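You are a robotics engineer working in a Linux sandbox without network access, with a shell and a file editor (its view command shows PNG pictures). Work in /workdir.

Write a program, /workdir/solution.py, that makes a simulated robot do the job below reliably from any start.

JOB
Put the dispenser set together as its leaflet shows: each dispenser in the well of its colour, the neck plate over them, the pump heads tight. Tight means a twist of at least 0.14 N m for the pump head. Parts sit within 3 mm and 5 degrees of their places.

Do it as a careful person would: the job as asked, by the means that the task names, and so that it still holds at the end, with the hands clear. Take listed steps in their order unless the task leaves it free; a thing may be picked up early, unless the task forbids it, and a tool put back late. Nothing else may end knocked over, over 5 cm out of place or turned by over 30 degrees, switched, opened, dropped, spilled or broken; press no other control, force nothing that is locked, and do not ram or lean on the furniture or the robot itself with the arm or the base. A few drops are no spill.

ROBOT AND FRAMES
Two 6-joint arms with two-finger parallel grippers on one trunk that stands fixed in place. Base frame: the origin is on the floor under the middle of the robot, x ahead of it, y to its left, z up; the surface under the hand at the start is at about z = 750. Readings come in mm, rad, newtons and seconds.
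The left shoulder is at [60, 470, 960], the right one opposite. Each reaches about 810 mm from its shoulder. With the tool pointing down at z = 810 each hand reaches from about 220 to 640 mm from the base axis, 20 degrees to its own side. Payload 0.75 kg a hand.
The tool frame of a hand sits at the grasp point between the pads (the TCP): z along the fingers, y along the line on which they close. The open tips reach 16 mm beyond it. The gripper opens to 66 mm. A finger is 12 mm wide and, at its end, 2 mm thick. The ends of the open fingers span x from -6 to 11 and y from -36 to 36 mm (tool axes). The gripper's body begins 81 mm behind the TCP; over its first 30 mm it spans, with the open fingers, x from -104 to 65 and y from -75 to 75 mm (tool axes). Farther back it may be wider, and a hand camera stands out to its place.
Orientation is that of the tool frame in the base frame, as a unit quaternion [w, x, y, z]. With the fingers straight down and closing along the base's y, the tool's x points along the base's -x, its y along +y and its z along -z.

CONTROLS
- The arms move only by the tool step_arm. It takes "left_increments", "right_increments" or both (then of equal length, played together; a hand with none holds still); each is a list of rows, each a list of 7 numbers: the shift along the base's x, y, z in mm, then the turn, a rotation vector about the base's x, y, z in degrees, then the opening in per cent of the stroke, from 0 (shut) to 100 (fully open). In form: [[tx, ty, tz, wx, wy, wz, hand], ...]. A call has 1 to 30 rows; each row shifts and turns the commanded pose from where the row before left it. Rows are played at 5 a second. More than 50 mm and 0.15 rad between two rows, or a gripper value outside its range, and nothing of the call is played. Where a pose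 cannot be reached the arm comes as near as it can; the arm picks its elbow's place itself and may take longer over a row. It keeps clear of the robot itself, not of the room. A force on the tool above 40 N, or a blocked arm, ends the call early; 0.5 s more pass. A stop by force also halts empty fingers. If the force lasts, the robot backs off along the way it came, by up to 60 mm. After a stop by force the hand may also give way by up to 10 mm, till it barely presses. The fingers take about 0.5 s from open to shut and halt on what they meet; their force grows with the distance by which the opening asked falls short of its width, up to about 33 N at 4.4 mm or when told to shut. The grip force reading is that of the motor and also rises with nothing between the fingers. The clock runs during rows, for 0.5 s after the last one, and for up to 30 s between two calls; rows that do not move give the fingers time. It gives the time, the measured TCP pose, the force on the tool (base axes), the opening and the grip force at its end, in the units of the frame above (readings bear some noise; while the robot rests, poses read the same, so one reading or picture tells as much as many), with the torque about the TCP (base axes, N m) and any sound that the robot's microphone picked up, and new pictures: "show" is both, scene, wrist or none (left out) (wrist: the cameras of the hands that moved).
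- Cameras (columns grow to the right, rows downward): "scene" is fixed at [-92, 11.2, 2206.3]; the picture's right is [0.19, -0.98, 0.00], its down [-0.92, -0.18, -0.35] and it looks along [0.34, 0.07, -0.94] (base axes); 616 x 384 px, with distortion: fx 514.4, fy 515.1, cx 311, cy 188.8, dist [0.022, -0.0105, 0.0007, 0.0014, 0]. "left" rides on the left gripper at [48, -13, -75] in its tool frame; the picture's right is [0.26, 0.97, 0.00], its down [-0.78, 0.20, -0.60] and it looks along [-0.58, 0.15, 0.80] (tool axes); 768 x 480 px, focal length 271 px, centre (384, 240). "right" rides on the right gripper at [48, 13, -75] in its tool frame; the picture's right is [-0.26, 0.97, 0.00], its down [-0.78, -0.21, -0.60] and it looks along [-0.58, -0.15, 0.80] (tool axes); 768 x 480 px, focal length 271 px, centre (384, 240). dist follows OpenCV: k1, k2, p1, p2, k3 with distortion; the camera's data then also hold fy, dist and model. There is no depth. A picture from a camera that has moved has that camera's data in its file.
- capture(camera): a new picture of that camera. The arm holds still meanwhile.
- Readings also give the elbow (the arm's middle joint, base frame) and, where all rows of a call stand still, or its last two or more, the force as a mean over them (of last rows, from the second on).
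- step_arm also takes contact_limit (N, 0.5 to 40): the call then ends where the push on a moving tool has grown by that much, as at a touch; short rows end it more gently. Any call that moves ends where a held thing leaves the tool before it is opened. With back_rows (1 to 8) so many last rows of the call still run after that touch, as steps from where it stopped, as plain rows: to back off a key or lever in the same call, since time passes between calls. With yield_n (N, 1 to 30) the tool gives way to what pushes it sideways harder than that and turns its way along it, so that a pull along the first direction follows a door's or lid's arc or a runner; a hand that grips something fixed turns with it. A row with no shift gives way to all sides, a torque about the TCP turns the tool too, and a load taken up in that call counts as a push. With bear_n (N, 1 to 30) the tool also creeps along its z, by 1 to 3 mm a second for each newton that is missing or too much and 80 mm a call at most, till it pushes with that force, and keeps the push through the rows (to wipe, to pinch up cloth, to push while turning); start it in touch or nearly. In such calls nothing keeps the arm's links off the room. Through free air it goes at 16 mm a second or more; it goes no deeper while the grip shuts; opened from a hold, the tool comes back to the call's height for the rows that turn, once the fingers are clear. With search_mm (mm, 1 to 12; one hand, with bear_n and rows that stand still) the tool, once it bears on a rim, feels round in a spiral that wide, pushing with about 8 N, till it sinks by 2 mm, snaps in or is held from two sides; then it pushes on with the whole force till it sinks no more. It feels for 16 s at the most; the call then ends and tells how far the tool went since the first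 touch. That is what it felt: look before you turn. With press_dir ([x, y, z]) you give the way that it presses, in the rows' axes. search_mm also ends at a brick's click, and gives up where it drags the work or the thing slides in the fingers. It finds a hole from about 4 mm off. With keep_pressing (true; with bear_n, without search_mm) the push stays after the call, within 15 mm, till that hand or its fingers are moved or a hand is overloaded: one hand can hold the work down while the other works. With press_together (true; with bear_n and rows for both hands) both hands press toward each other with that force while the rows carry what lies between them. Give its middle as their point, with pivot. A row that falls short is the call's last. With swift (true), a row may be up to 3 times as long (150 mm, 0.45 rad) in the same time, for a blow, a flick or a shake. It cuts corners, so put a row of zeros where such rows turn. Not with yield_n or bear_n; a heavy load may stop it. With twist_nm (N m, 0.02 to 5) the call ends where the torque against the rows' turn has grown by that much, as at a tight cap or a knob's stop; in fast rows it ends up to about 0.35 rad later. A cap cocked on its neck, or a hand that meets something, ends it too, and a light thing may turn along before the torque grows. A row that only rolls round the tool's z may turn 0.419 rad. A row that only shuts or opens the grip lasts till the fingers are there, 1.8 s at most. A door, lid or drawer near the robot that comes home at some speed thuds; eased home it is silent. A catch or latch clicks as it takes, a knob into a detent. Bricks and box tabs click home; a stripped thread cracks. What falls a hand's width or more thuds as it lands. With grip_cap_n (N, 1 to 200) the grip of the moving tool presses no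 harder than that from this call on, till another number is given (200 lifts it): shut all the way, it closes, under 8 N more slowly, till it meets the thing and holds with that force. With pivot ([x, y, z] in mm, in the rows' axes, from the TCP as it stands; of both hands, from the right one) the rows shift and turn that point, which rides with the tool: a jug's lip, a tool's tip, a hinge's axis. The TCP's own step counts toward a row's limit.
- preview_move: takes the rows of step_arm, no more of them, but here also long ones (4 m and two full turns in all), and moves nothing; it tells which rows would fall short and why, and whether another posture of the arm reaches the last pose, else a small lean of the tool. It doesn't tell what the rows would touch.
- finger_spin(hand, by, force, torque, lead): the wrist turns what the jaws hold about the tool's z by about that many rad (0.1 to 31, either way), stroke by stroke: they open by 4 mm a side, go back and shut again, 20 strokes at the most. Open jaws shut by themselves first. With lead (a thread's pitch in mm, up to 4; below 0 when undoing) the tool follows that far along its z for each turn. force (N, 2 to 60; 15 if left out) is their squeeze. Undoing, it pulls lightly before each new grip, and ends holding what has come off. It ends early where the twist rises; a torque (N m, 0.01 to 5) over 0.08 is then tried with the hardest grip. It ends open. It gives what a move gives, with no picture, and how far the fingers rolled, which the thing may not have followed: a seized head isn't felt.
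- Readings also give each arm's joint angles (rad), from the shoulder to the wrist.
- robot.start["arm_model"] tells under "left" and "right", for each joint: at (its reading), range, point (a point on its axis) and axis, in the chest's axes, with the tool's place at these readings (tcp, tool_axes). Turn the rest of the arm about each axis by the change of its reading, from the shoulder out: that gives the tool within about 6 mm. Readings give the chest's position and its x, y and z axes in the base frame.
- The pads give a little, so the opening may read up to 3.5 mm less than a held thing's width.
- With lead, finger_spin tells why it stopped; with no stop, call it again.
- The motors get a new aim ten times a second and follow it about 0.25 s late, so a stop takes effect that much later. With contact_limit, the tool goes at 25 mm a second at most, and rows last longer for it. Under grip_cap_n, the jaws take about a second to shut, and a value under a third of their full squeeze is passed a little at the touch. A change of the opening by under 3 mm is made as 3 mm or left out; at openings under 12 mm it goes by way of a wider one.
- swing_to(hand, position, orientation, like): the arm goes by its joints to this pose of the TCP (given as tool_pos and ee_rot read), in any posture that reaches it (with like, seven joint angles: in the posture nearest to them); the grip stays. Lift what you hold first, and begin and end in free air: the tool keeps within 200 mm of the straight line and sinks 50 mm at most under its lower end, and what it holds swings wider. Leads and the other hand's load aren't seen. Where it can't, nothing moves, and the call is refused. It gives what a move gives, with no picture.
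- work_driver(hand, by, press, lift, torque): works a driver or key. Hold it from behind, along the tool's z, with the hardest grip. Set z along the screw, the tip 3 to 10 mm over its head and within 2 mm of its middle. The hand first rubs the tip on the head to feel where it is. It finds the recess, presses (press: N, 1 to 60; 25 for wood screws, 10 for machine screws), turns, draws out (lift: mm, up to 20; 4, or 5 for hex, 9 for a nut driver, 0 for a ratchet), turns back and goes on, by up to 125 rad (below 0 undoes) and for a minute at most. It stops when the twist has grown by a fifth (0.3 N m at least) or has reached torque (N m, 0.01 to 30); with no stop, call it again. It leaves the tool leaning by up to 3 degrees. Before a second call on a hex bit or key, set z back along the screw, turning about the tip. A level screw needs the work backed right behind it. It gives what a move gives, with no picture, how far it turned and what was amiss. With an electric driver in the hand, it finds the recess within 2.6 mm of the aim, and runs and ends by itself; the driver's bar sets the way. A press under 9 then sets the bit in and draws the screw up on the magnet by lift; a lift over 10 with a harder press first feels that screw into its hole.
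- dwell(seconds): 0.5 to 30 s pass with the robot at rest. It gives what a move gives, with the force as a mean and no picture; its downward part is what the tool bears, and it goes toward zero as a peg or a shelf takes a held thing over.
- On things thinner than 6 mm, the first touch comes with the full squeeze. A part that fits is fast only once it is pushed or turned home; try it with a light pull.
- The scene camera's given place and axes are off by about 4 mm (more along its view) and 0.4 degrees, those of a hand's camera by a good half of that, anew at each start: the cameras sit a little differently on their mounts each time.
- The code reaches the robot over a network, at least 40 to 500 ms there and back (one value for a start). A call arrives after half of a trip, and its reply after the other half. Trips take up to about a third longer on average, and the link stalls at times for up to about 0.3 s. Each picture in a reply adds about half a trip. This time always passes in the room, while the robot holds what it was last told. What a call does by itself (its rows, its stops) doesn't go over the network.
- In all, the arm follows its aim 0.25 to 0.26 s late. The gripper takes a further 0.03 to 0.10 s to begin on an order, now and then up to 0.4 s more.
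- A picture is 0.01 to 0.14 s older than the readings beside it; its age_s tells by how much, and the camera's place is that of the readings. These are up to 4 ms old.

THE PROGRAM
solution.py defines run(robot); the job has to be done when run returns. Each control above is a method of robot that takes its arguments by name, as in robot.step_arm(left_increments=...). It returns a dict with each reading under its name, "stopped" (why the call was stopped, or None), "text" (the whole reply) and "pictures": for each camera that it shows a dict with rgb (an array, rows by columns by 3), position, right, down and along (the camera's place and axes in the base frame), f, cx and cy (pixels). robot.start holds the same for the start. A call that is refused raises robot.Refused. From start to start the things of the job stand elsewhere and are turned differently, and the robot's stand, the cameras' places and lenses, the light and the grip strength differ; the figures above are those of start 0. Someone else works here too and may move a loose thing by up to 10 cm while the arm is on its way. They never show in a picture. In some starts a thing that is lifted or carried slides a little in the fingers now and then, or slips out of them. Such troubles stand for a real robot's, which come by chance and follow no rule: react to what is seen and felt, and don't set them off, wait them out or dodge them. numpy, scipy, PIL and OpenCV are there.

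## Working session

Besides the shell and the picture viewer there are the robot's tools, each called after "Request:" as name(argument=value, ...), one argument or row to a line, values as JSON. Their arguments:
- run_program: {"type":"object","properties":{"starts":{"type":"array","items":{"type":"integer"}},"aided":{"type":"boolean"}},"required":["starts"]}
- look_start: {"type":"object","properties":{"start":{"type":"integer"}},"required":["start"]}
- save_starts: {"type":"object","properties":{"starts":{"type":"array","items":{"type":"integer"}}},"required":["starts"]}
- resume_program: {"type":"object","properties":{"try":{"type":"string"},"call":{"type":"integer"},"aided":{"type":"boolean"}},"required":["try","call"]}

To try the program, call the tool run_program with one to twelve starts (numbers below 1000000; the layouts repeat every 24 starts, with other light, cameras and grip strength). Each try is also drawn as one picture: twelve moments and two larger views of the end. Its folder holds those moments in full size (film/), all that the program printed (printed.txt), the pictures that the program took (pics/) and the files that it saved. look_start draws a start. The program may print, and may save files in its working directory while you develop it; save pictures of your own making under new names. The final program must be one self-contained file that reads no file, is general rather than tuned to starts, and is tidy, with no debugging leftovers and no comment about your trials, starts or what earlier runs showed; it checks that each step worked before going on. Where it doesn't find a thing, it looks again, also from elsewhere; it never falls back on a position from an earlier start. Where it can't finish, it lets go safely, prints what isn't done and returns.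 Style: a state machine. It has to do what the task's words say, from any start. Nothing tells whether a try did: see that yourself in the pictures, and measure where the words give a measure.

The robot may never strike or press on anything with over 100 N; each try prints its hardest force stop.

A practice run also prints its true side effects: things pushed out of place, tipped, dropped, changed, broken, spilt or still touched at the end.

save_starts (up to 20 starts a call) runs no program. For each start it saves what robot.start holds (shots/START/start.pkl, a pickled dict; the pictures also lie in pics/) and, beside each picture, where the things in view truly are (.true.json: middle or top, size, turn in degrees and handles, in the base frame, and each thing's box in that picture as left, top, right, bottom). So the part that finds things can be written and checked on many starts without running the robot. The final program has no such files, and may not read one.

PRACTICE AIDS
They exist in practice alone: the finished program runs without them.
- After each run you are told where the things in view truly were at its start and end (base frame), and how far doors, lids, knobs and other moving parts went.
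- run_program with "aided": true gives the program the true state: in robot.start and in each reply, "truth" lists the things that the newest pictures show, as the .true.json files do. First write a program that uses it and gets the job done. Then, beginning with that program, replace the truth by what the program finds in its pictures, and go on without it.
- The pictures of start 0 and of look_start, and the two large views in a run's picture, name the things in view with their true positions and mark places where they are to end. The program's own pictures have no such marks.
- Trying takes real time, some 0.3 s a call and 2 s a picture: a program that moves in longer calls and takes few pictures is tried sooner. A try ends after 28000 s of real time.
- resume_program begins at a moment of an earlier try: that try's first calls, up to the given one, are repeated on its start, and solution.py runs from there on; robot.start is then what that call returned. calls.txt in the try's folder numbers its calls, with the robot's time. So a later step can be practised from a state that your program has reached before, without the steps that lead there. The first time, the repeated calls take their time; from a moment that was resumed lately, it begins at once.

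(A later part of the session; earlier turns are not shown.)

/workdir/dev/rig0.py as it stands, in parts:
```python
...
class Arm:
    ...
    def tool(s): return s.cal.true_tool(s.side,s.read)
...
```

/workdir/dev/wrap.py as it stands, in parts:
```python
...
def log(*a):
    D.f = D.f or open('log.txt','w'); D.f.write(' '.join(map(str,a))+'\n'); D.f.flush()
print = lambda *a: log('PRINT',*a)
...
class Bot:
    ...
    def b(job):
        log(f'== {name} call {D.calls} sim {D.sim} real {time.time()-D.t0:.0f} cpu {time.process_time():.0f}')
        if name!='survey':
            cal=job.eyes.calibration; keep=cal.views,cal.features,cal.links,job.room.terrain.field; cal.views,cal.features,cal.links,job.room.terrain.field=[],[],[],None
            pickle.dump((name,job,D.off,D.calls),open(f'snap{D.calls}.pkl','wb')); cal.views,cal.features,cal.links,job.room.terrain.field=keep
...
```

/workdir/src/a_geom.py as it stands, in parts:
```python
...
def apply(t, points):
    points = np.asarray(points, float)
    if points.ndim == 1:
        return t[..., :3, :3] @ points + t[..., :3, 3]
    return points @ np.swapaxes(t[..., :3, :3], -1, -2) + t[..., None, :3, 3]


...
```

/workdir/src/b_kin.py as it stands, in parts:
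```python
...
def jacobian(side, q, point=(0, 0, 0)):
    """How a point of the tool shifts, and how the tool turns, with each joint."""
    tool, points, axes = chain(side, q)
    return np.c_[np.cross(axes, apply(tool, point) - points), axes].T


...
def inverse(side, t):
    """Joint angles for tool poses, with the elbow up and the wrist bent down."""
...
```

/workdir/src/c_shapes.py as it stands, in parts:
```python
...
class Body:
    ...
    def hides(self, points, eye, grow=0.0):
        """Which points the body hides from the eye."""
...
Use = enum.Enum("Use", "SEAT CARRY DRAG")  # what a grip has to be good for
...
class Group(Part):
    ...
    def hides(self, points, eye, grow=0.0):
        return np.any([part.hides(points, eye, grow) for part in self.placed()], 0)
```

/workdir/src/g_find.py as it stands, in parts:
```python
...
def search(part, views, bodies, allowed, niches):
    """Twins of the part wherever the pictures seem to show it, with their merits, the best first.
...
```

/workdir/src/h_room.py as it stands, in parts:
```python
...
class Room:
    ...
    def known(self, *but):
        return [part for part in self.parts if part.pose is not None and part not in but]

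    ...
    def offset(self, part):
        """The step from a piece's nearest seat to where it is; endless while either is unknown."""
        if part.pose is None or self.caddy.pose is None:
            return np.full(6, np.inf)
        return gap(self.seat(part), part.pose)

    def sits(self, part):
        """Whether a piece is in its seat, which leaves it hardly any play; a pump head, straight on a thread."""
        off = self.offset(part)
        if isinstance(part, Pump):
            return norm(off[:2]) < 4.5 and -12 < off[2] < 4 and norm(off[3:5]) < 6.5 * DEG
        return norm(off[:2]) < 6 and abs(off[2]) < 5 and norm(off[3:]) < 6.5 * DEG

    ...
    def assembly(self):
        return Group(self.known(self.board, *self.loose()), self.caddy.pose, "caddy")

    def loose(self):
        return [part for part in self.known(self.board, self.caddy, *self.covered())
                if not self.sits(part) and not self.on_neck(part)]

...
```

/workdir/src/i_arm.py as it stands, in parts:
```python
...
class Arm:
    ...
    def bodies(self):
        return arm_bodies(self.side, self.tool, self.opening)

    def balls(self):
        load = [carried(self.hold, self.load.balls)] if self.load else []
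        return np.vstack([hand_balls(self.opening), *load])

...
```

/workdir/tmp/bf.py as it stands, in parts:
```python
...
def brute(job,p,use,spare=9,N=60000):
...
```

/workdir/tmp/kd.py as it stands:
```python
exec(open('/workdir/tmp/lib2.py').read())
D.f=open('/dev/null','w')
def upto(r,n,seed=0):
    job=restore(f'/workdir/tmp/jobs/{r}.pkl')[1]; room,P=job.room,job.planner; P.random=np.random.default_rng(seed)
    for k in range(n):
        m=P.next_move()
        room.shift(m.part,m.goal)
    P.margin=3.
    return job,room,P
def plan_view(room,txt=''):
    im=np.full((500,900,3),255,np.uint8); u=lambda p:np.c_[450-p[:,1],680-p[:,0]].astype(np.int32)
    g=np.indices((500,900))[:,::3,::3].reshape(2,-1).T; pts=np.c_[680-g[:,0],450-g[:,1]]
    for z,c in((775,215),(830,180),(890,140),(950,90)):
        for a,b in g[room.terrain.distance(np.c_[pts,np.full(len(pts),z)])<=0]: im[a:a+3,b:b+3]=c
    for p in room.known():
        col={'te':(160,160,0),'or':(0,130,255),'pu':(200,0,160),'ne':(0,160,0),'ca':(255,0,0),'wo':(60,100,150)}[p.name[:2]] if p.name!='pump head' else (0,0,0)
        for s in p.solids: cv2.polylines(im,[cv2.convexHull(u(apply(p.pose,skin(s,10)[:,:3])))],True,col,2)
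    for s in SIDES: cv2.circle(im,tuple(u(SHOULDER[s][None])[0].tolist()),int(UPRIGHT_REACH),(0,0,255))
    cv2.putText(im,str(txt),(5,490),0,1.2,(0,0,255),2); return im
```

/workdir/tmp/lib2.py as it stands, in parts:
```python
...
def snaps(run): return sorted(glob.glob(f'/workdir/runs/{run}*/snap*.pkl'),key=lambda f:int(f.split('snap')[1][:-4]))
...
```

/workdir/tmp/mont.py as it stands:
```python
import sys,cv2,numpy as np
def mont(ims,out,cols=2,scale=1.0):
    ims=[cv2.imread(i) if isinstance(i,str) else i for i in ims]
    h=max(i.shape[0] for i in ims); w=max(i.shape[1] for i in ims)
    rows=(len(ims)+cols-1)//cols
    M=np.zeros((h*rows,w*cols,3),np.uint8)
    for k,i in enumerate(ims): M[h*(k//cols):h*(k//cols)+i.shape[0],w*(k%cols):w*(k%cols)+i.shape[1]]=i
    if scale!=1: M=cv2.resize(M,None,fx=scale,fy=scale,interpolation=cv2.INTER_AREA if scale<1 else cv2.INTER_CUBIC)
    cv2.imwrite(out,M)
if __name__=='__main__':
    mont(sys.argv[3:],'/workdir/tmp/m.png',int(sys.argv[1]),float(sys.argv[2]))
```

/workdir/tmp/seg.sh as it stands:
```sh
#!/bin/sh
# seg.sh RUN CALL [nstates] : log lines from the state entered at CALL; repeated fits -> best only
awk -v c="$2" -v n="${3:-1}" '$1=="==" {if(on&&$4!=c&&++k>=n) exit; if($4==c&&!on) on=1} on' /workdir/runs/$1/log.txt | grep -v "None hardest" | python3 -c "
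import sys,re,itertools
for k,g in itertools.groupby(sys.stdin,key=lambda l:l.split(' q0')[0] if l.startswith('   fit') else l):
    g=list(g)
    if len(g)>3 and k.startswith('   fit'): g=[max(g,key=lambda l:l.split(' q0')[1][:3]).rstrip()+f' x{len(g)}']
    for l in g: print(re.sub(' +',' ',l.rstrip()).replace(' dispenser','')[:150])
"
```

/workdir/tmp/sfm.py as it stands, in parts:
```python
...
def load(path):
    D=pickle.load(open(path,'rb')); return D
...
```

View /workdir/tmp/m.jpg

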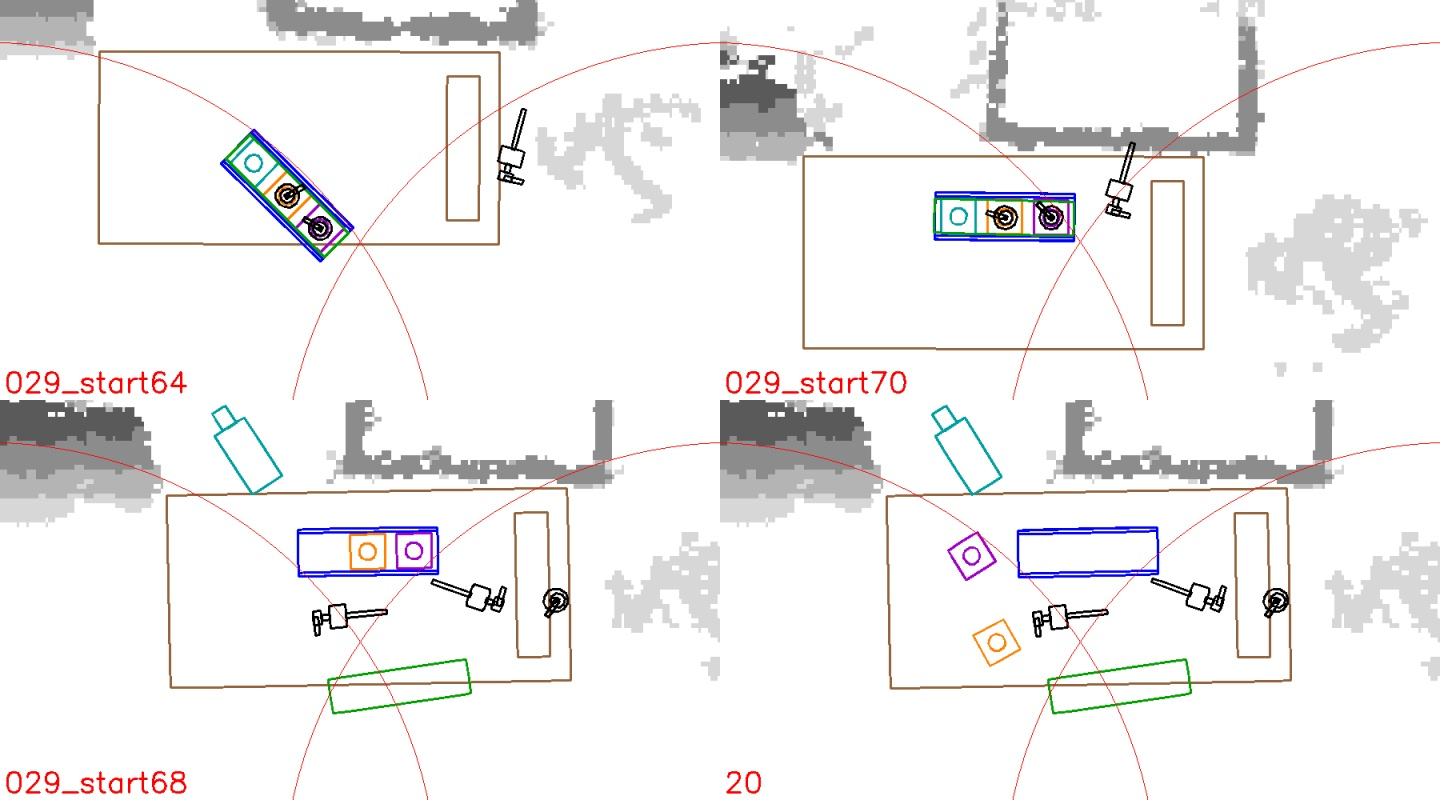

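```bash
cd /workdir && grep -E "plan|PRINT|== (slide|release|put)" runs/029_start64/log.txt | sed -n '1,60p' | cut -c1-190 | tail -22; cat > tmp/x.py <<'E'
__name__='x'
exec(open('/workdir/tmp/bf.py').read())
for r,c in (('029_start64',1300),('029_start70',1200),('029_start68',300)):
    job=load(r,c); p=job.room.loose()[0]
    for u in Use:
        if u is Use.DRAG and isinstance(p,Pump): continue
        print(r,u.name,*brute(job,p,u),sep='\n    ')
E
python3 tmp/x.py
```

```text
PRINT PICK: the hand did not get to the pump head
  plan 3.0 left pump head merit 32 w29/38 from [449.9 236.2 775.7] tilt 33 to [476.1 132.8 863.2] tilt 80 at [-9.1  4.5 20.8]
  replan 3.0 left pump head merit 13 w29/38 from [449.9 236.2 775.7] tilt 32 to [394.8  50.1 863.6] tilt 81 at [-10.2   5.3  19.9]
== release call 1069 sim 2080.5 real 3004 cpu 193
  plan 3.0 right pump head merit 52 w5/24 from [ 498.9 -192.9  766.3] tilt 12 to [512.4 -40.4 772.9] tilt 13 at [ -5.4  10.4 -15. ]
  replan 3.0 right pump head merit 20 w5/24 from [ 498.9 -192.9  766.3] tilt 13 to [512.4 -40.4 772.9] tilt 14 at [ -6.1  10.5 -15.1]
== release call 1236 sim 2340.4 real 3419 cpu 210
PRINT CHOOSE: no part can be moved safely
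PRINT CHOOSE: no part can be moved safely
PRINT CHOOSE: no part can be moved safely
PRINT CHOOSE: no part can be moved safely
PRINT CHOOSE: no part can be moved safely
PRINT CHOOSE: no part can be moved safely
PRINT CHOOSE: no part can be moved safely
PRINT CHOOSE: no part can be moved safely
PRINT CHOOSE: no part can be moved safely
PRINT CHOOSE: no part can be moved safely
PRINT CHOOSE: no part can be moved safely
PRINT CHOOSE: no part can be moved safely
PRINT CHOOSE: no part can be moved safely
PRINT CHOOSE: the caddy is not where it was
PRINT Not done: a pump head is not in its place; a pump head is not tight; a pump head is not tight
029_start64
    SEAT
    r w29 n15301 best 0.0 (0) z[ 0.3  0.3 -0.9] at[-1.3  9.  13.7]
029_start64
    CARRY
    r w5 n6709 best 10.4 (468) z[-0.2 -0.  -1. ] at[ -5.7   9.5 -30.9]
    r w29 n7592 best 0.0 (0) z[ 0.3  0.2 -0.9] at[-1.7 10.7 14.5]
029_start70
    SEAT
    l w29 n10435 best -6.8 (0) z[ 0.5 -0.  -0.9] at[-4.7 10.1 17.6]
    r w29 n10745 best -3.4 (0) z[ 0.2 -0.1 -1. ] at[-6.   8.8 13.9]
029_start70
    CARRY
    l w5 n1744 best -3.0 (0) z[ 0.5 -0.2 -0.8] at[ -7.2  10.  -25.5]
    l w29 n5088 best -6.9 (0) z[ 0.5 -0.  -0.9] at[-3.4  7.  23.3]
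    r w5 n5195 best -3.0 (0) z[ 0.5 -0.1 -0.9] at[ -6.6  11.4 -23.6]
    r w29 n5342 best -4.5 (0) z[ 0.2 -0.  -1. ] at[-5.1  8.3 13.8]
029_start68
    SEAT
029_start68
    CARRY
029_start68
    DRAG
    l w21 n3707 best 15.0 (77) z[ 0.5  0.1 -0.8] at[-5.   1.1 38.7]
```

```bash
cd /workdir && grep -n "^==" runs/029_start64/log.txt | awk '$4>1170 && $4<1330' | cut -c1-50 | tr '\n' ';'; ls runs/029_start64/snap1[12]*|tr '\n' ' '; sh tmp/seg.sh 029_start64 1236 5 | head -50
```

```text
793:== choose call 1198 sim 2261.1 real 3326 cpu 2;795:== pick call 1198 sim 2261.1 real 3335 cpu 206;804:== lift call 1216 sim 2308.3 real 3374 cpu 208;809:== carry call 1221 sim 2313.4 real 3382 cpu 20;812:== lower call 1227 sim 2331.7 real 3404 cpu 20;844:== release call 1236 sim 2340.4 real 3419 cpu ;853:== choose call 1244 sim 2348.0 real 3432 cpu 2;855:== recover call 1244 sim 2348.0 real 3448 cpu ;856:== look_again call 1244 sim 2348.0 real 3448 c;892:== choose call 1288 sim 2485.8 real 3573 cpu 2;894:== recover call 1288 sim 2485.8 real 3587 cpu ;895:== look_again call 1288 sim 2485.8 real 3587 c;runs/029_start64/snap116.pkl runs/029_start64/snap1198.pkl == release call 1236 sim 2340.4 real 3419 cpu 210
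 glide r 50mm to [490.8 -51.4 835.2] calls 4 left 3.3 dF [ 5.8 7.2 -4.4] o16.1 #1241
 reg q0.40 d[ 0.5 0.1 -0.2][ 0.2 -0. 0.1] #1244
 fit refit pump head n2 q0.67 d[ 5. -0.9 2.6][-3.6 6.7 1. ] err[-1.7 0.6 -0.5] tilt 97.5/99 z775.0 x6
== choose call 1244 sim 2348.0 real 3432 cpu 211
PRINT CHOOSE: no part can be moved safely
== recover call 1244 sim 2348.0 real 3448 cpu 223
== look_again call 1244 sim 2348.0 real 3448 cpu 223
 glide l 45mm to [540.1 91.7 946.7] calls 2 left 3.3 dF [11.5 -5.7 -2.9] o65.8 #1246
 glide r 105mm to [489.5 -53.5 937.1] calls 5 left 0.8 dF [-2.3 -1.9 -1.5] o65.5 #1251
 glide r 1mm to [ 270. -400. 1080.] calls 0 left 0.6 dF [0. 0. 0.] o65.5 #1252
 glide r 1mm to [ 270. -400. 1080.] calls 0 left 0.6 dF [0. 0. 0.] o65.5 #1252
 glide l 2mm to [ 270. 400. 1080.] calls 0 left 1.8 dF [0. 0. 0.] o65.8 #1272
 glide l 2mm to [ 270. 400. 1080.] calls 0 left 1.8 dF [0. 0. 0.] o65.8 #1272
 fit refit pump head n7 q0.71 d[ 0.1 -0.6 -6.1][-0.2 -0.8 -0. ] err[-1.3 1.7 -0.4] tilt 1.0/0 z857.0 x14
 fit refit pump head n8 q0.74 d[-0.1 -0.4 -0.2][-1. 1.4 -1.4] err[-1.9 0.1 -0.6] tilt 99.4/99 z775.0 x5
 stock doubt 0.2 off [ 7. -5.8 1. ] (np.float64(0.9024566258645563), (0, 1, 2))
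 work board [495.1 75.9 757.8] err[-0.9 0.9 -1.3] tilt 0.3/0 z785.0
 caddy [435.4 90.9 779.7] err[-1.6 1.8 -0.3] tilt 0.3/0 z779.0
 teal [476.1 132.4 822.5] err[-0.9 1.2 -0.5] tilt 0.3/0 z822.0
 orange [435.4 91.1 822.7] err[-1.6 2. -0.3] tilt 0.3/0 z822.0
 purple [394.6 49.9 822.9] err[-2.4 1.7 -0.2] tilt 0.3/0 z822.0
 neck plate [435.6 91.3 858.4] err[-1.4 1.1 -0.6] tilt 0.9/0 z858.0
 pump head [394.3 49.4 857.5] err[-2.4 1.1 -0.5] tilt 0.6/0 z857.0
 pump head [435.5 90.7 857.5] err[-1.3 1.6 -0.5] tilt 1.0/0 z857.0
 pump head [517.2 -41.1 777.5] err[-1.9 0.1 -0.6] tilt 99.4/99 z775.0
== choose call 1288 sim 2485.8 real 3573 cpu 230
PRINT CHOOSE: no part can be moved safely
```

```bash
cd /workdir && cat > tmp/x.py <<'E'
exec(open('/workdir/tmp/lib2.py').read())
import re
for r in ('64','65','73','66','69'):
    d=f'/workdir/runs/029_start{r}'; T=open(d+'/log.txt').read()
    S=pickle.load(open(d+'/servo.pkl','rb'))
    m=re.search(r'plan \S+ (\w+ caddy.*)\n(?s:.*?)== slide call (\d+)',T); c=int(m[2]); print(r,m[1])
    L=[s for s in S if c-1<=s[0]<c+26 and s[8] in('glide','drag','grip','pinch')]
    p0=L[0][3][:3,3]
    for s in L[:22 if r in('64','73') else 12]:
        q=inverse(s[1],s[3]); a=jacobian(s[1],q)[:3]@s[2][0]
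        print('  ',s[0],s[8][:2],'ask',a.round().astype(int),'at',(s[3][:3,3]-p0).round().astype(int),'F',s[4].round().astype(int),'o%.0f'%s[6])
E
python3 tmp/x.py | sed 's/  */ /g'
```

```text
64 left caddy merit -27 w58/66 from [540.9 76.1 780.1] tilt 31 to [413.3 93.2 779.1] tilt 31 at [-79. -0. 13.3]
 594 gl ask [1 1 0] at [0 0 0] F [-6 3 0] o66
 595 gr ask [0 0 0] at [0 0 0] F [-6 2 2] o58
 596 gl ask [-8 0 12] at [-4 0 0] F [14 -8 -7] o58
 597 gl ask [-7 2 0] at [-9 4 0] F [14 -8 -7] o58
 598 gl ask [-10 -2 1] at [-17 7 0] F [13 -7 -7] o58
 599 gl ask [-13 -3 0] at [-26 10 0] F [14 -5 -7] o58
 600 gl ask [-13 -5 0] at [-33 11 0] F [13 -2 -8] o58
 601 gl ask [-7 -6 0] at [-36 10 1] F [15 -1 -7] o58
 602 gl ask [-4 -6 0] at [-37 10 1] F [10 3 -5] o58
 603 gl ask [-3 -5 -1] at [-37 10 1] F [13 4 -2] o58
 604 gl ask [-2 -5 0] at [-41 4 1] F [12 4 -2] o58
 605 gl ask [-8 2 2] at [-53 -2 0] F [12 2 -5] o58
 606 gl ask [-5 11 0] at [-66 -4 0] F [12 -4 -6] o58
 607 gl ask [-2 11 0] at [-74 -2 0] F [12 -6 -8] o58
 608 gl ask [5 9 0] at [-75 0 1] F [10 -8 -8] o58
 609 gl ask [7 8 0] at [-75 0 1] F [ 8 -9 -6] o58
 610 gl ask [7 7 0] at [-75 0 0] F [ 7 -10 -7] o58
 611 gl ask [7 7 0] at [-75 0 0] F [ 3 -11 -3] o58
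 612 gl ask [7 7 0] at [-75 0 0] F [ -1 -10 -2] o58
 613 gl ask [-48 -55 2] at [-81 0 1] F [10 1 -5] o58
 614 dr ask [ 18 23 -10] at [-81 0 1] F [ 2 -3 1] o58
 615 gr ask [0 0 0] at [-84 2 -1] F [ 4 -2 -1] o66
65 left caddy merit -17 w58/66 from [458.9 58.2 781.8] tilt 46 to [439.2 104.3 780.8] tilt 46 at [-83.3 -0. 9.6]
 357 gl ask [ 0 -9 -8] at [0 0 0] F [-4 2 3] o66
 358 gr ask [0 0 0] at [0 0 0] F [-6 2 4] o58
 359 gl ask [-6 12 -4] at [-2 4 0] F [ 5 -5 0] o58
 360 gl ask [-1 5 -1] at [-3 6 0] F [ 5 -8 -1] o58
 361 gl ask [ 0 3 -1] at [-3 6 0] F [ 5 -9 2] o58
 362 gl ask [ 0 2 -1] at [-3 6 0] F [ 5 -9 3] o58
 363 gl ask [ 0 2 -1] at [-3 6 0] F [ 5 -11 2] o58
 364 gl ask [ 1 2 -1] at [-4 7 0] F [ 12 -12 3] o58
 365 gl ask [ 0 2 -1] at [-4 7 0] F [ 11 -13 4] o58
 366 gl ask [ 0 2 -2] at [-4 8 0] F [ 11 -12 5] o58
 367 gl ask [ 2 1 -1] at [-4 8 0] F [ 3 -9 7] o58
 368 gl ask [ 1 1 -1] at [-4 8 0] F [ 7 -11 8] o58
73 right caddy merit -28 w58/66 from [502. 24.7 778.8] tilt 24 to [394.9 80. 778.9] tilt 24 at [61.7 -0. 21.6]
 349 gl ask [ 2 4 -11] at [0 0 0] F [-6 -6 1] o66
 350 gr ask [0 0 0] at [0 0 0] F [-7 -6 3] o58
 351 gl ask [-10 5 -1] at [0 0 0] F [-3 -5 0] o58
 352 gl ask [-8 4 -1] at [-2 1 0] F [ 1 -3 2] o58
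 353 gl ask [-6 3 0] at [-3 1 1] F [ 2 -3 -1] o58
 354 gl ask [-5 3 0] at [-3 1 1] F [ 6 -1 0] o58
 355 gl ask [-5 3 0] at [-5 0 1] F [ 2 -4 0] o58
 356 gl ask [-3 4 0] at [-5 0 0] F [ 0 -7 1] o58
 357 gl ask [-3 4 0] at [-5 0 0] F [ 0 -8 1] o58
 358 gl ask [-3 4 0] at [-5 1 0] F [ 0 -10 1] o58
 359 gl ask [-3 4 0] at [-5 1 0] F [ -3 -14 3] o58
 360 gl ask [-3 4 0] at [-5 2 1] F [ 2 -12 5] o58
 361 gl ask [-3 3 0] at [-5 2 1] F [ -1 -14 5] o58
 362 gl ask [-3 3 0] at [-6 2 1] F [ -2 -20 8] o58
 363 gl ask [-3 3 0] at [-6 3 1] F [ -3 -18 7] o58
 364 gl ask [-2 2 0] at [-6 3 1] F [ -7 -23 8] o58
 365 gl ask [-2 1 0] at [-50 44 1] F [-5 -5 2] o58
 366 gl ask [ 39 -33 11] at [-64 51 0] F [ 3 16 -3] o58
 367 gr ask [0 0 0] at [-26 18 -3] F [ 6 6 -3] o66
 368 gl ask [ 1 -7 11] at [-25 10 5] F [ 5 6 -3] o66
 369 gl ask [-5 -3 12] at [-29 6 19] F [ 7 7 -2] o66
 370 gl ask [ 0 -4 12] at [-27 3 32] F [ 5 6 -3] o66
66 left caddy merit -7 w58/66 from [400.7 -0.6 780.8] tilt 43 to [370. 23.3 780. ] tilt 43 at [-88. 0. 6.8]
 504 gl ask [1 0 0] at [0 0 0] F [-2 2 1] o66
 505 gr ask [0 0 0] at [0 0 0] F [-4 3 3] o58
 506 gl ask [-6 5 9] at [-4 3 0] F [10 -8 -7] o58
 507 gl ask [-9 7 0] at [-13 11 0] F [ 8 -7 -8] o58
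 508 gl ask [-8 4 0] at [-18 16 0] F [ 9 -8 -9] o58
 509 gl ask [-8 3 0] at [-24 21 0] F [ 9 -8 -8] o58
 510 gl ask [-9 4 0] at [-32 26 -1] F [ 9 -6 -7] o58
 511 dr ask [ 9 4 -8] at [-32 26 0] F [-3 2 1] o58
 512 gr ask [0 0 0] at [-32 26 -1] F [-2 1 2] o66
 513 gl ask [-3 7 16] at [-34 32 8] F [ 3 -3 -4] o66
 514 gl ask [ 0 10 10] at [-36 43 17] F [ 4 -2 -4] o66
 515 gl ask [ 2 8 10] at [-33 50 28] F [ 3 -3 -4] o66
69 left caddy merit -17 w58/66 from [490. -2.6 776.5] tilt 26 to [388.4 24.3 776.5] tilt 26 at [78.8 -0. 11.8]
 472 gl ask [ 3 -6 -11] at [0 0 0] F [-4 4 1] o66
 473 gr ask [0 0 0] at [0 0 0] F [-5 3 0] o58
 474 gl ask [-8 3 12] at [-3 3 0] F [ 12 -10 -7] o58
 475 gl ask [-6 0 0] at [-6 6 0] F [11 -8 -7] o58
 476 gl ask [-11 1 1] at [-14 10 0] F [11 -7 -6] o58
 477 gl ask [-11 1 0] at [-23 14 1] F [13 -8 -8] o58
 478 gl ask [-11 2 0] at [-31 17 1] F [10 -5 -8] o58
 479 gl ask [-11 3 0] at [-40 20 1] F [12 -7 -6] o58
 480 gl ask [-10 4 0] at [-50 23 1] F [13 -7 -5] o58
 481 gl ask [-9 4 0] at [-59 27 1] F [11 -8 -7] o58
 482 gl ask [-8 5 0] at [-69 31 1] F [11 -7 -8] o58
 483 gl ask [-6 5 0] at [-77 34 1] F [12 -7 -6] o58
```

```bash
cd /workdir && sh tmp/seg.sh 029_start64 595 1; sh tmp/seg.sh 029_start64 699 1; sh tmp/seg.sh 029_start70 455 1 | grep -v glide | tail -8;  sh tmp/seg.sh 029_start71 437 1 | tail; sh tmp/seg.sh 029_start71 546 1; sh tmp/seg.sh 029_start67 301 1 | tail -5; ls runs/029_start64 | wc -l
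```

```text
== slide call 595 sim 1156.3 real 1666 cpu 145
 glide l 127mm to [415.9 171.5 792.6] calls 18 left 47.3 dF [16.1 -1.5 -7. ] o57.7 #613
 glide l 50mm to [459.8 185. 833.4] calls 4 left 1.8 dF [-0.7 0.4 -2.1] o66.1 #619
 glide l 62mm to [446.6 194.8 892.4] calls 3 left 0.7 dF [ 1. -1.5 0.1] o66.1 #622
 reg q0.43 d[ 1.7 -0.9 0.6][0.2 1. 0.3] #627
 fit refit caddy n2 q0.44 d[ 2.5 -0.3 -0.2][ 0.1 -0.2 1. ] err[ 0.2 1. -0.2] tilt 0.3/0 z779.0
PRINT SLIDE: the caddy is not where it was
== slide call 699 sim 1390.9 real 1982 cpu 156
 glide l 53mm to [512.2 170.3 799.7] calls 21 left 30.4 dF [11.3 1.8 -1.7] o57.7 #720
 glide l 50mm to [503.7 165.1 839.3] calls 5 left 2.4 dF [-2.8 1.3 -4.7] o66.1 #727
 glide l 60mm to [504.2 164. 901.4] calls 3 left 1.0 dF [ 1.6 -0.3 0.9] o66.1 #730
 reg q0.37 d[ 1.7 1. -0.6][-0.2 -0. -0. ] #735
 reg q0.61 d[ 3.7 -1.6 1.3][0.1 0.4 1.5] #737
 fit refit caddy n2 q0.47 d[0.2 0.6 0.2][ 0.2 -0. 0.4] err[-5.1 1.1 -2.2] tilt 0.3/0 z779.0
PRINT SLIDE: the caddy is not where it was
== lower call 455 sim 949.5 real 1451 cpu 126
 reg q0.47 d[0.9 1.6 0.1][ 0. 0.3 -0.2] #457
 fit measure_hold neck plate n2 q0.67 d[0. 0.6 0.1][ 0.5 0.4 -0.1] err[-0.7 1.5 -1.8] tilt 0.5/0 z900.0
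 fit refit caddy n1 q0.00 d[0. 0. 0.][0. 0. 0.] err[ 0.3 -3.2 -0.3] tilt 0.5/0 z779.0
PRINT LOWER: the caddy is not where it was
== choose call 437 sim 818.9 real 1269 cpu 94
 plan 3.0 left neck plate merit 80 w42/61 from [386.2 -46.2 762.7] tilt 24 to [434.7 155.2 762.6] tilt 24 at [43.9 -0. 15.5]
== pick call 437 sim 818.9 real 1275 cpu 99
 glide r 2mm to [ 270. -400. 1080.] calls 0 left 2.4 dF [0. 0. 0.] o66.0 #438
 glide r 2mm to [ 270. -400. 1080.] calls 0 left 2.4 dF [0. 0. 0.] o66.0 #438
 fit refit neck plate n2 q0.35 d[-1.4 0.7 1.6][-0.4 2.7 -0.4] err[ -8.8 -30. 0.7] tilt 1.6/0 z762.0
PRINT PICK: the neck plate is not where it was
== lift call 546 sim 1155.2 real 1610 cpu 125
 glide l 45mm to [395.2 48.7 820.8] calls 4 left 1.3 dF [ 4.2 -4.6 -5.9] o41.2 #550
 glide l 62mm to [386.1 59.8 881.9] calls 3 left 0.8 dF [0.2 0. 1.4] o41.2 #553
 fit measure_hold neck plate n1 q0.44 d[-0.3 -4.3 -3.7][8.1 0.4 0.2] err[ 1.7 -25.6 -1.2] tilt 3.2/0 z869.0 x28
PRINT LIFT: the neck plate does not lie in the fingers as it should
 glide l 4mm to [423.1 81.9 907.4] calls 1 left 0.9 dF [-0.4 0.4 -1.6] o41.2 #304
 glide l 27mm to [423.1 81.9 879.9] calls 4 left 18.2 dF [-6.4 5.9 0.7] o41.6 #308
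 reg q0.55 d[2.4 1.4 1.9][ 0.1 0.1 -0.4] #309
 fit measure_hold neck plate n2 q0.41 d[ 0.5 -0.3 5.4][-0.8 -0.4 0. ] err[-2.6 -0.9 -0.2] tilt 1.3/6 z881.0 x28
PRINT LOWER: the neck plate does not lie in the fingers as it should
82
```

```bash
cd /workdir; grep -E "neck plate|^== (pick|look_again|lift|survey)|PRINT" runs/029_start71/log.txt | awk '{l=$0; gsub(/ +/," ",l); print substr(l,1,135)}' | awk '!/measure_hold/ || NR%12==0' | sed -n '1,60p'; sh tmp/seg.sh 029_start70 449 2 | tail -12 | head -5; grep -n "^== carry" runs/029_start70/log.txt | sed -n '5,7p'
```

```text
== survey call 0 sim 0 real 0 cpu 0
 neck plate [386.2 -46.5 762.5] err[ 0.5 -0.9 -1.2] tilt 0.7/0 z762.0
== pick call 110 sim 257.1 real 558 cpu 64
== lift call 130 sim 318.9 real 614 cpu 66
== pick call 166 sim 368.1 real 701 cpu 71
== lift call 186 sim 414.2 real 745 cpu 73
== lift call 211 sim 442.3 real 797 cpu 74
== pick call 247 sim 483.6 real 870 cpu 78
PRINT PICK: the hand did not get to the teal dispenser
== look_again call 275 sim 530.4 real 912 cpu 79
 neck plate [386.2 -46.2 762.7] err[ 0.5 -0.6 -1. ] tilt 1.1/0 z762.0
== pick call 318 sim 648.8 real 1029 cpu 87
== lift call 340 sim 701.4 real 1077 cpu 88
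== lift call 366 sim 733.2 real 1133 cpu 90
== lift call 394 sim 767.8 real 1190 cpu 91
 plan 3.0 left neck plate merit 80 w42/61 from [386.2 -46.2 762.7] tilt 24 to [434.7 155.2 762.6] tilt 24 at [43.9 -0. 15.5]
== pick call 437 sim 818.9 real 1275 cpu 99
 fit refit neck plate n2 q0.35 d[-1.4 0.7 1.6][-0.4 2.7 -0.4] err[ -8.8 -30. 0.7] tilt 1.6/0 z762.0
PRINT PICK: the neck plate is not where it was
== look_again call 443 sim 839.5 real 1294 cpu 100
 fit refit neck plate n8 q0.50 d[8.2 6.8 0.1][-0.1 -0.9 -0.1] err[ 0.7 -23.9 -0.8] tilt 2.0/0 z762.0
 fit refit neck plate n1 q0.58 d[ 9.3 7. -2.1][-1.5 6.4 -0.5] err[ 1.9 -23.6 -3.1] tilt 5.4/0 z762.0
 neck plate [395.6 -39.2 760.6] err[ 1.9 -23.6 -3.1] tilt 5.4/0 z762.0
PRINT CHOOSE: no part can be moved safely
== look_again call 482 sim 954.7 real 1417 cpu 117
 fit refit neck plate n8 q0.53 d[-1.5 1.7 1.8][ 1.8 -5. 0.4] err[ 0.4 -21.9 -1.3] tilt 0.4/0 z762.0
 neck plate [394.1 -37.5 762.4] err[ 0.4 -21.9 -1.3] tilt 0.4/0 z762.0
 plan 3.0 left neck plate merit 29 w42/61 from [394.1 -37.5 762.4] tilt 35 to [498.2 -28. 859.5] tilt 36 at [-90.1 0. 11.3]
== pick call 524 sim 1111.2 real 1558 cpu 124
 fit refit neck plate n2 q0.55 d[ 0.1 -1.4 -0.3][-0.3 -0.5 0.1] err[ 0.5 -23.3 -1.6] tilt 0.3/0 z762.0
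 fit confirm neck plate n1 q0.51 d[-0.1 3.3 0.2][-0.4 0.1 -0.1] err[ 0.4 -20. -1.4] tilt 0.4/0 z762.0
 fit refit neck plate n3 q0.55 d[-0. 0.7 0. ][-0. 0.1 -0. ] err[ 0.5 -22.6 -1.5] tilt 0.3/0 z762.0
== lift call 546 sim 1155.2 real 1610 cpu 125
 fit measure_hold neck plate n1 q0.32 d[ 0.1 -0.8 -5.4][7.2 0.1 0.6] err[ 2.6 -17.9 -25.8] tilt 19.9/0 z869.0
 fit measure_hold neck plate n1 q0.43 d[-0.8 -4.9 -3.5][-0.9 -0.2 -0.8] err[ 1.5 -34. -1.9] tilt 0.2/0 z869.0
 fit measure_hold neck plate n1 q0.14 d[-1.8 0.8 3.8][-0.4 0.6 0.6] err[-0.5 0.1 47.2] tilt 39.7/0 z869.0
PRINT LIFT: the neck plate does not lie in the fingers as it should
== look_again call 577 sim 1190.9 real 1655 cpu 126
 fit refit neck plate n6 q0.46 d[ 0.1 3.7 -0.5][-1.2 -3.8 -0.9] err[ -0.5 -17.3 -1.8] tilt 3.7/0 z762.0
 fit refit neck plate n1 q0.76 d[-3.4 7.6 7.1][3.3 1. 1.1] err[ -4. -13.3 5.8] tilt 3.9/0 z762.0
 neck plate [390.7 -29.9 769.5] err[ -4. -13.3 5.8] tilt 3.9/0 z762.0
 plan 3.0 left neck plate merit 34 w42/56 from [390.7 -29.9 769.5] tilt 28 to [498.3 -28. 859.5] tilt 32 at [-83.5 -0. 15.5]
== pick call 622 sim 1304.2 real 1765 cpu 134
 fit refit neck plate n2 q0.45 d[ 2.8 -1.7 -5.4][-3.6 1. -1.8] err[ -1.2 -15. 0.4] tilt 2.2/0 z762.0
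PRINT PICK: the neck plate is not where it was
== look_again call 627 sim 1326.9 real 1785 cpu 134
 fit refit neck plate n8 q0.52 d[ 4.2 -5.6 -6. ][-3.8 -1.6 -2.3] err[ 0.2 -18.9 -0.2] tilt 0.5/0 z762.0
 neck plate [394.9 -35.4 763.5] err[ 0.2 -18.9 -0.2] tilt 0.5/0 z762.0
 plan 3.0 left neck plate merit 29 w42/61 from [394.9 -35.4 763.5] tilt 36 to [498.1 -28.1 859.5] tilt 36 at [-90.2 0. 11.3]
== pick call 669 sim 1451.2 real 1901 cpu 141
 fit refit neck plate n2 q0.54 d[-0.1 -0.2 -0.1][-0.2 1.2 -0. ] err[ 0.1 -19.1 -0.3] tilt 0.7/0 z762.0
 fit confirm neck plate n1 q0.58 d[ 0.2 0.9 -0. ][-0.4 -0.6 0.4] err[ 0.3 -18.2 -0.3] tilt 0.6/0 z762.0
 fit refit neck plate n3 q0.53 d[ 0. -0. -0.][ 0. -0. 0.1] err[ 0.1 -19.1 -0.3] tilt 0.7/0 z762.0
== lift call 690 sim 1499.3 real 1947 cpu 142
 fit measure_hold neck plate n1 q0.35 d[ 0.7 -1.9 6.3][ 0.4 -0.2 0.4] err[ 2.9 -11.1 -29.8] tilt 25.8/0 z866.0
 fit measure_hold neck plate n1 q0.44 d[-1.6 -5.5 11.3][-12.2 0.1 -1.3] err[ 0.6 -30.6 -2.2] tilt 1.0/0 z866.0
 replan 3.0 left neck plate merit 12 w42/61 from [394.9 -35.4 763.5] tilt 35 to [498.1 -28.1 859.5] tilt 35 at [-72.9 0.4 14.3]
 fit refit neck plate n2 q0.70 d[-0.7 -0.1 -2.5][ 0.3 -0.3 -0.1] err[ 1.1 1.3 -0.7] tilt 0.5/0 z858.0
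 fit refit neck plate n2 q0.69 d[-0.3 0.5 -0.7][ 0.4 -0.2 0.1] err[ 1.1 1.3 -0.7] tilt 0.5/0 z858.0
 fit refit neck plate n2 q0.76 d[ 0.1 -0. -0.1][-0.1 0. 0. ] err[ 1.2 1.3 -0.8] tilt 0.4/0 z858.0
158:== carry call 361 sim 776.0 real 1197 cpu 111
218:== carry call 402 sim 862.6 real 1304 cpu 117
288:== carry call 423 sim 893.7 real 1365 cpu 122
```

```bash
cd /workdir && awk '$1=="==" && $4>=423 && $4<=455 {on=1} $1=="==" && $4>455 {on=0} on' runs/029_start70/log.txt | grep -v "fit \|None hardest" | sed 's/  */ /g' | cut -c1-170 | tail -22; cat > tmp/x.py <<'E'
exec(open('/workdir/tmp/kd.py').read())
print([s.split('snap')[1] for s in snaps('029_start70')])
E
python3 tmp/x.py | tr -d "' " | sed 's/.pkl//g'
```

```text
 glide l 1mm to [409.2 124.5 926.4] calls 0 left 1.2 dF [0. 0. 0.] o41.5 #425
 glide l 16mm to [409.2 124.5 911.4] calls 1 left 1.0 dF [ 0.1 -1.4 -0.3] o41.5 #426
 reg q0.53 d[ 2.4 3. -0. ][-0. 0.6 -0. ] #428
== lower call 428 sim 907.7 real 1384 cpu 122
 glide l 1mm to [409.2 124.5 911.4] calls 0 left 1.0 dF [0. 0. 0.] o41.5 #428
 reg q0.51 d[ 2.4 2.9 -0.1][-0. 0.6 -0. ] #430
 glide l 9mm to [409.3 122.4 903.3] calls 3 left 1.0 dF [-1.2 0.9 -2.9] o41.5 #433
 glide l 27mm to [409.3 122.4 875.8] calls 4 left 19.8 dF [ 0.8 -1.2 2.6] o41.5 #437
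== lift call 439 sim 917.1 real 1406 cpu 125
 glide l 45mm to [410.1 121.9 941. ] calls 5 left 0.7 dF [ 0. 0.7 -5.2] o41.5 #444
 glide l 124mm to [ 388.3 143.5 1060.9] calls 5 left 1.0 dF [ 0.3 -0.8 0.4] o41.5 #449
 reg q0.70 d[-3.5 -0.3 -3.9][ 0.2 -0.3 0.2] #450
 replan 3.0 left neck plate merit 18 w42/61 from [260.3 96. 763.1] tilt 20 to [408.6 92.6 860.8] tilt 20 at [-29.2 1.1 14. ]
== carry call 450 sim 933.8 real 1430 cpu 125
 glide r 4mm to [ 270. -400. 1080.] calls 0 left 4.3 dF [0. 0. 0.] o66.0 #451
 glide r 4mm to [ 270. -400. 1080.] calls 0 left 4.3 dF [0. 0. 0.] o66.0 #451
 glide l 1mm to [409.6 121.8 927.8] calls 0 left 0.9 dF [0. 0. 0.] o41.5 #452
 glide l 14mm to [409.6 121.8 912.8] calls 1 left 1.6 dF [ 0.4 -0.4 -0.7] o41.5 #453
== lower call 455 sim 949.5 real 1451 cpu 126
 glide l 2mm to [409.6 121.8 912.8] calls 0 left 1.6 dF [0. 0. 0.] o41.5 #455
 reg q0.47 d[0.9 1.6 0.1][ 0. 0.3 -0.2] #457
PRINT LOWER: the caddy is not where it was
[118,137,145,152,161,172,191,195,198,209,222,242,246,259,269,282,305,309,317,328,341,356,361,367,372,380,398,402,407,417,423,428,439,450,455,457,458,478,524,537,543,548,550,551,570,611,623,628,634,646,651,658,665,676,697,704,711,731,753,760,872,887,896,903,909,917,932,936,942,962,988,996,1122,1161,1196,1233,1270,1308,1348,1391,1428,1466,1508,1550,1589,1627,1664,1705,1744,1784]
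```

```bash
cd /workdir && cat > tmp/x.py <<'E'
exec(open('/workdir/tmp/kd.py').read())
job=load('029_start70',455); room=job.room; a,b=job.arms
print(a.tool[:3,3],a.tool[:3,:3].T,b.tool[:3,3],b.tool[:3,:3].T*10,sep='\n')
eye=(b.tool@b.mount)[:3,3]; print('eye',eye, (a.tool@a.mount)[:3,3])
sh=room.assembly(); pts=apply(sh.pose,sh.balls[::5,:3])
for body in [*room.known(*sh.parts),*a.bodies()]: print(getattr(body,'name','arm'),body.hides(pts,eye,1).mean().round(2))
print([p.name for p in sh.parts])
print(room.offset(room.plate), room.sits(room.plate))
E
python3 tmp/x.py; sh tmp/seg.sh 029_start70 428 1;  sh tmp/seg.sh 029_start70 548 1; sh tmp/seg.sh 029_start70 628 2 | cut -c1-140
```

```text
[410.7 121.9 914. ]
[[-0.  -0.9  0.3]
 [-1.   0.   0. ]
 [-0.  -0.3 -0.9]]
[426.6   4.3 990. ]
[[-0.9 -6.6 -7.4]
 [-9.9 -0.2  1.3]
 [-1.1  7.5 -6.6]]
eye [ 418.8  -83.2 1005.5] [ 423.8  102.6 1001.3]
work board 0.0
neck plate 0.62
pump head 0.0
pump head 0.0
pump head 0.0
arm 0.0
arm 0.0
arm 0.0
['caddy', 'teal dispenser', 'orange dispenser', 'purple dispenser']
[ 1.1  0.2 39.2  0.  -0.  -0. ] False
== lower call 428 sim 907.7 real 1384 cpu 122
 glide l 1mm to [409.2 124.5 911.4] calls 0 left 1.0 dF [0. 0. 0.] o41.5 #428
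 reg q0.51 d[ 2.4 2.9 -0.1][-0. 0.6 -0. ] #430
 fit measure_hold neck plate n2 q0.64 d[0.2 0.1 0.3][-0.4 0.1 0. ] err[-1.6 -0.4 -1.8] tilt 0.3/1 z898.0
 fit sight_seat neck n2 q0.00 d[0. 0. 0.][0. 0. 0.]
 fit sight_seat neck n2 q0.00 d[0. 0. 0.][0. 0. 0.]
 fit sight_seat neck n2 q0.31 d[-0.3 -0.1 -0.1][ 0. -0. 0.]
 glide l 9mm to [409.3 122.4 903.3] calls 3 left 1.0 dF [-1.2 0.9 -2.9] o41.5 #433
 glide l 27mm to [409.3 122.4 875.8] calls 4 left 19.8 dF [ 0.8 -1.2 2.6] o41.5 #437
 fit measure_hold neck plate n2 q0.55 d[ 1.2 -1.3 13.5][-10.8 -0.2 0.3] err[-0.3 1.6 -2.6] tilt 1.0/0 z882.0 x28
== lower call 548 sim 1168.1 real 1683 cpu 134
 glide l 2mm to [408.9 124.7 911.4] calls 0 left 1.8 dF [0. 0. 0.] o41.5 #548
 reg q0.53 d[ 3.5 -0.6 3.1][0.1 0.1 0.3] #550
 fit measure_hold neck plate n2 q0.56 d[-1.6 1.5 -6.9][11.3 0.5 -0.4] err[-2.5 -0.4 -1.9] tilt 0.5/0 z898.0 x28
 fit refit caddy n1 q0.42 d[ 6. 4.6 -0. ][-0. 0.1 0.1] err[ 6.7 1.6 -0.3] tilt 0.4/0 z779.0
PRINT LOWER: the caddy is not where it was
== carry call 628 sim 1364.3 real 1889 cpu 144
 glide l 2mm to [409.3 104.9 926.7] calls 0 left 1.5 dF [0. 0. 0.] o41.5 #630
 glide l 16mm to [409.3 104.9 911.7] calls 1 left 1.4 dF [ 4.9 -3.3 2.7] o41.5 #631
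== lower call 634 sim 1380.9 real 1908 cpu 145
 glide l 1mm to [409.3 104.9 911.7] calls 0 left 1.4 dF [0. 0. 0.] o41.5 #634
 fit measure_hold neck plate n2 q0.66 d[ 0.2 1. -0.4][-0.7 0.1 0.4] err[-1. -0.4 -1.1] tilt 0.7/1 z899.0
 fit sight_seat neck n2 q0.00 d[0. 0. 0.][0. 0. 0.]
 fit sight_seat neck n2 q0.00 d[0. 0. 0.][0. 0. 0.]
 fit sight_seat neck n2 q0.00 d[0. 0. 0.][0. 0. 0.]
 glide l 10mm to [408.9 103.8 904.2] calls 5 left 0.7 dF [-2.9 1.4 -2.9] o41.5 #641
 glide l 28mm to [408.9 103.8 876.7] calls 3 left 21.7 dF [-1.9 3.1 1.3] o41.5 #644
 fit measure_hold neck plate n2 q0.70 d[-0.1 -0.2 0.9][ 1.2 -0. -0.1] err[-0.8 -1.6 -0.5] tilt 1.3/1 z883.0
```

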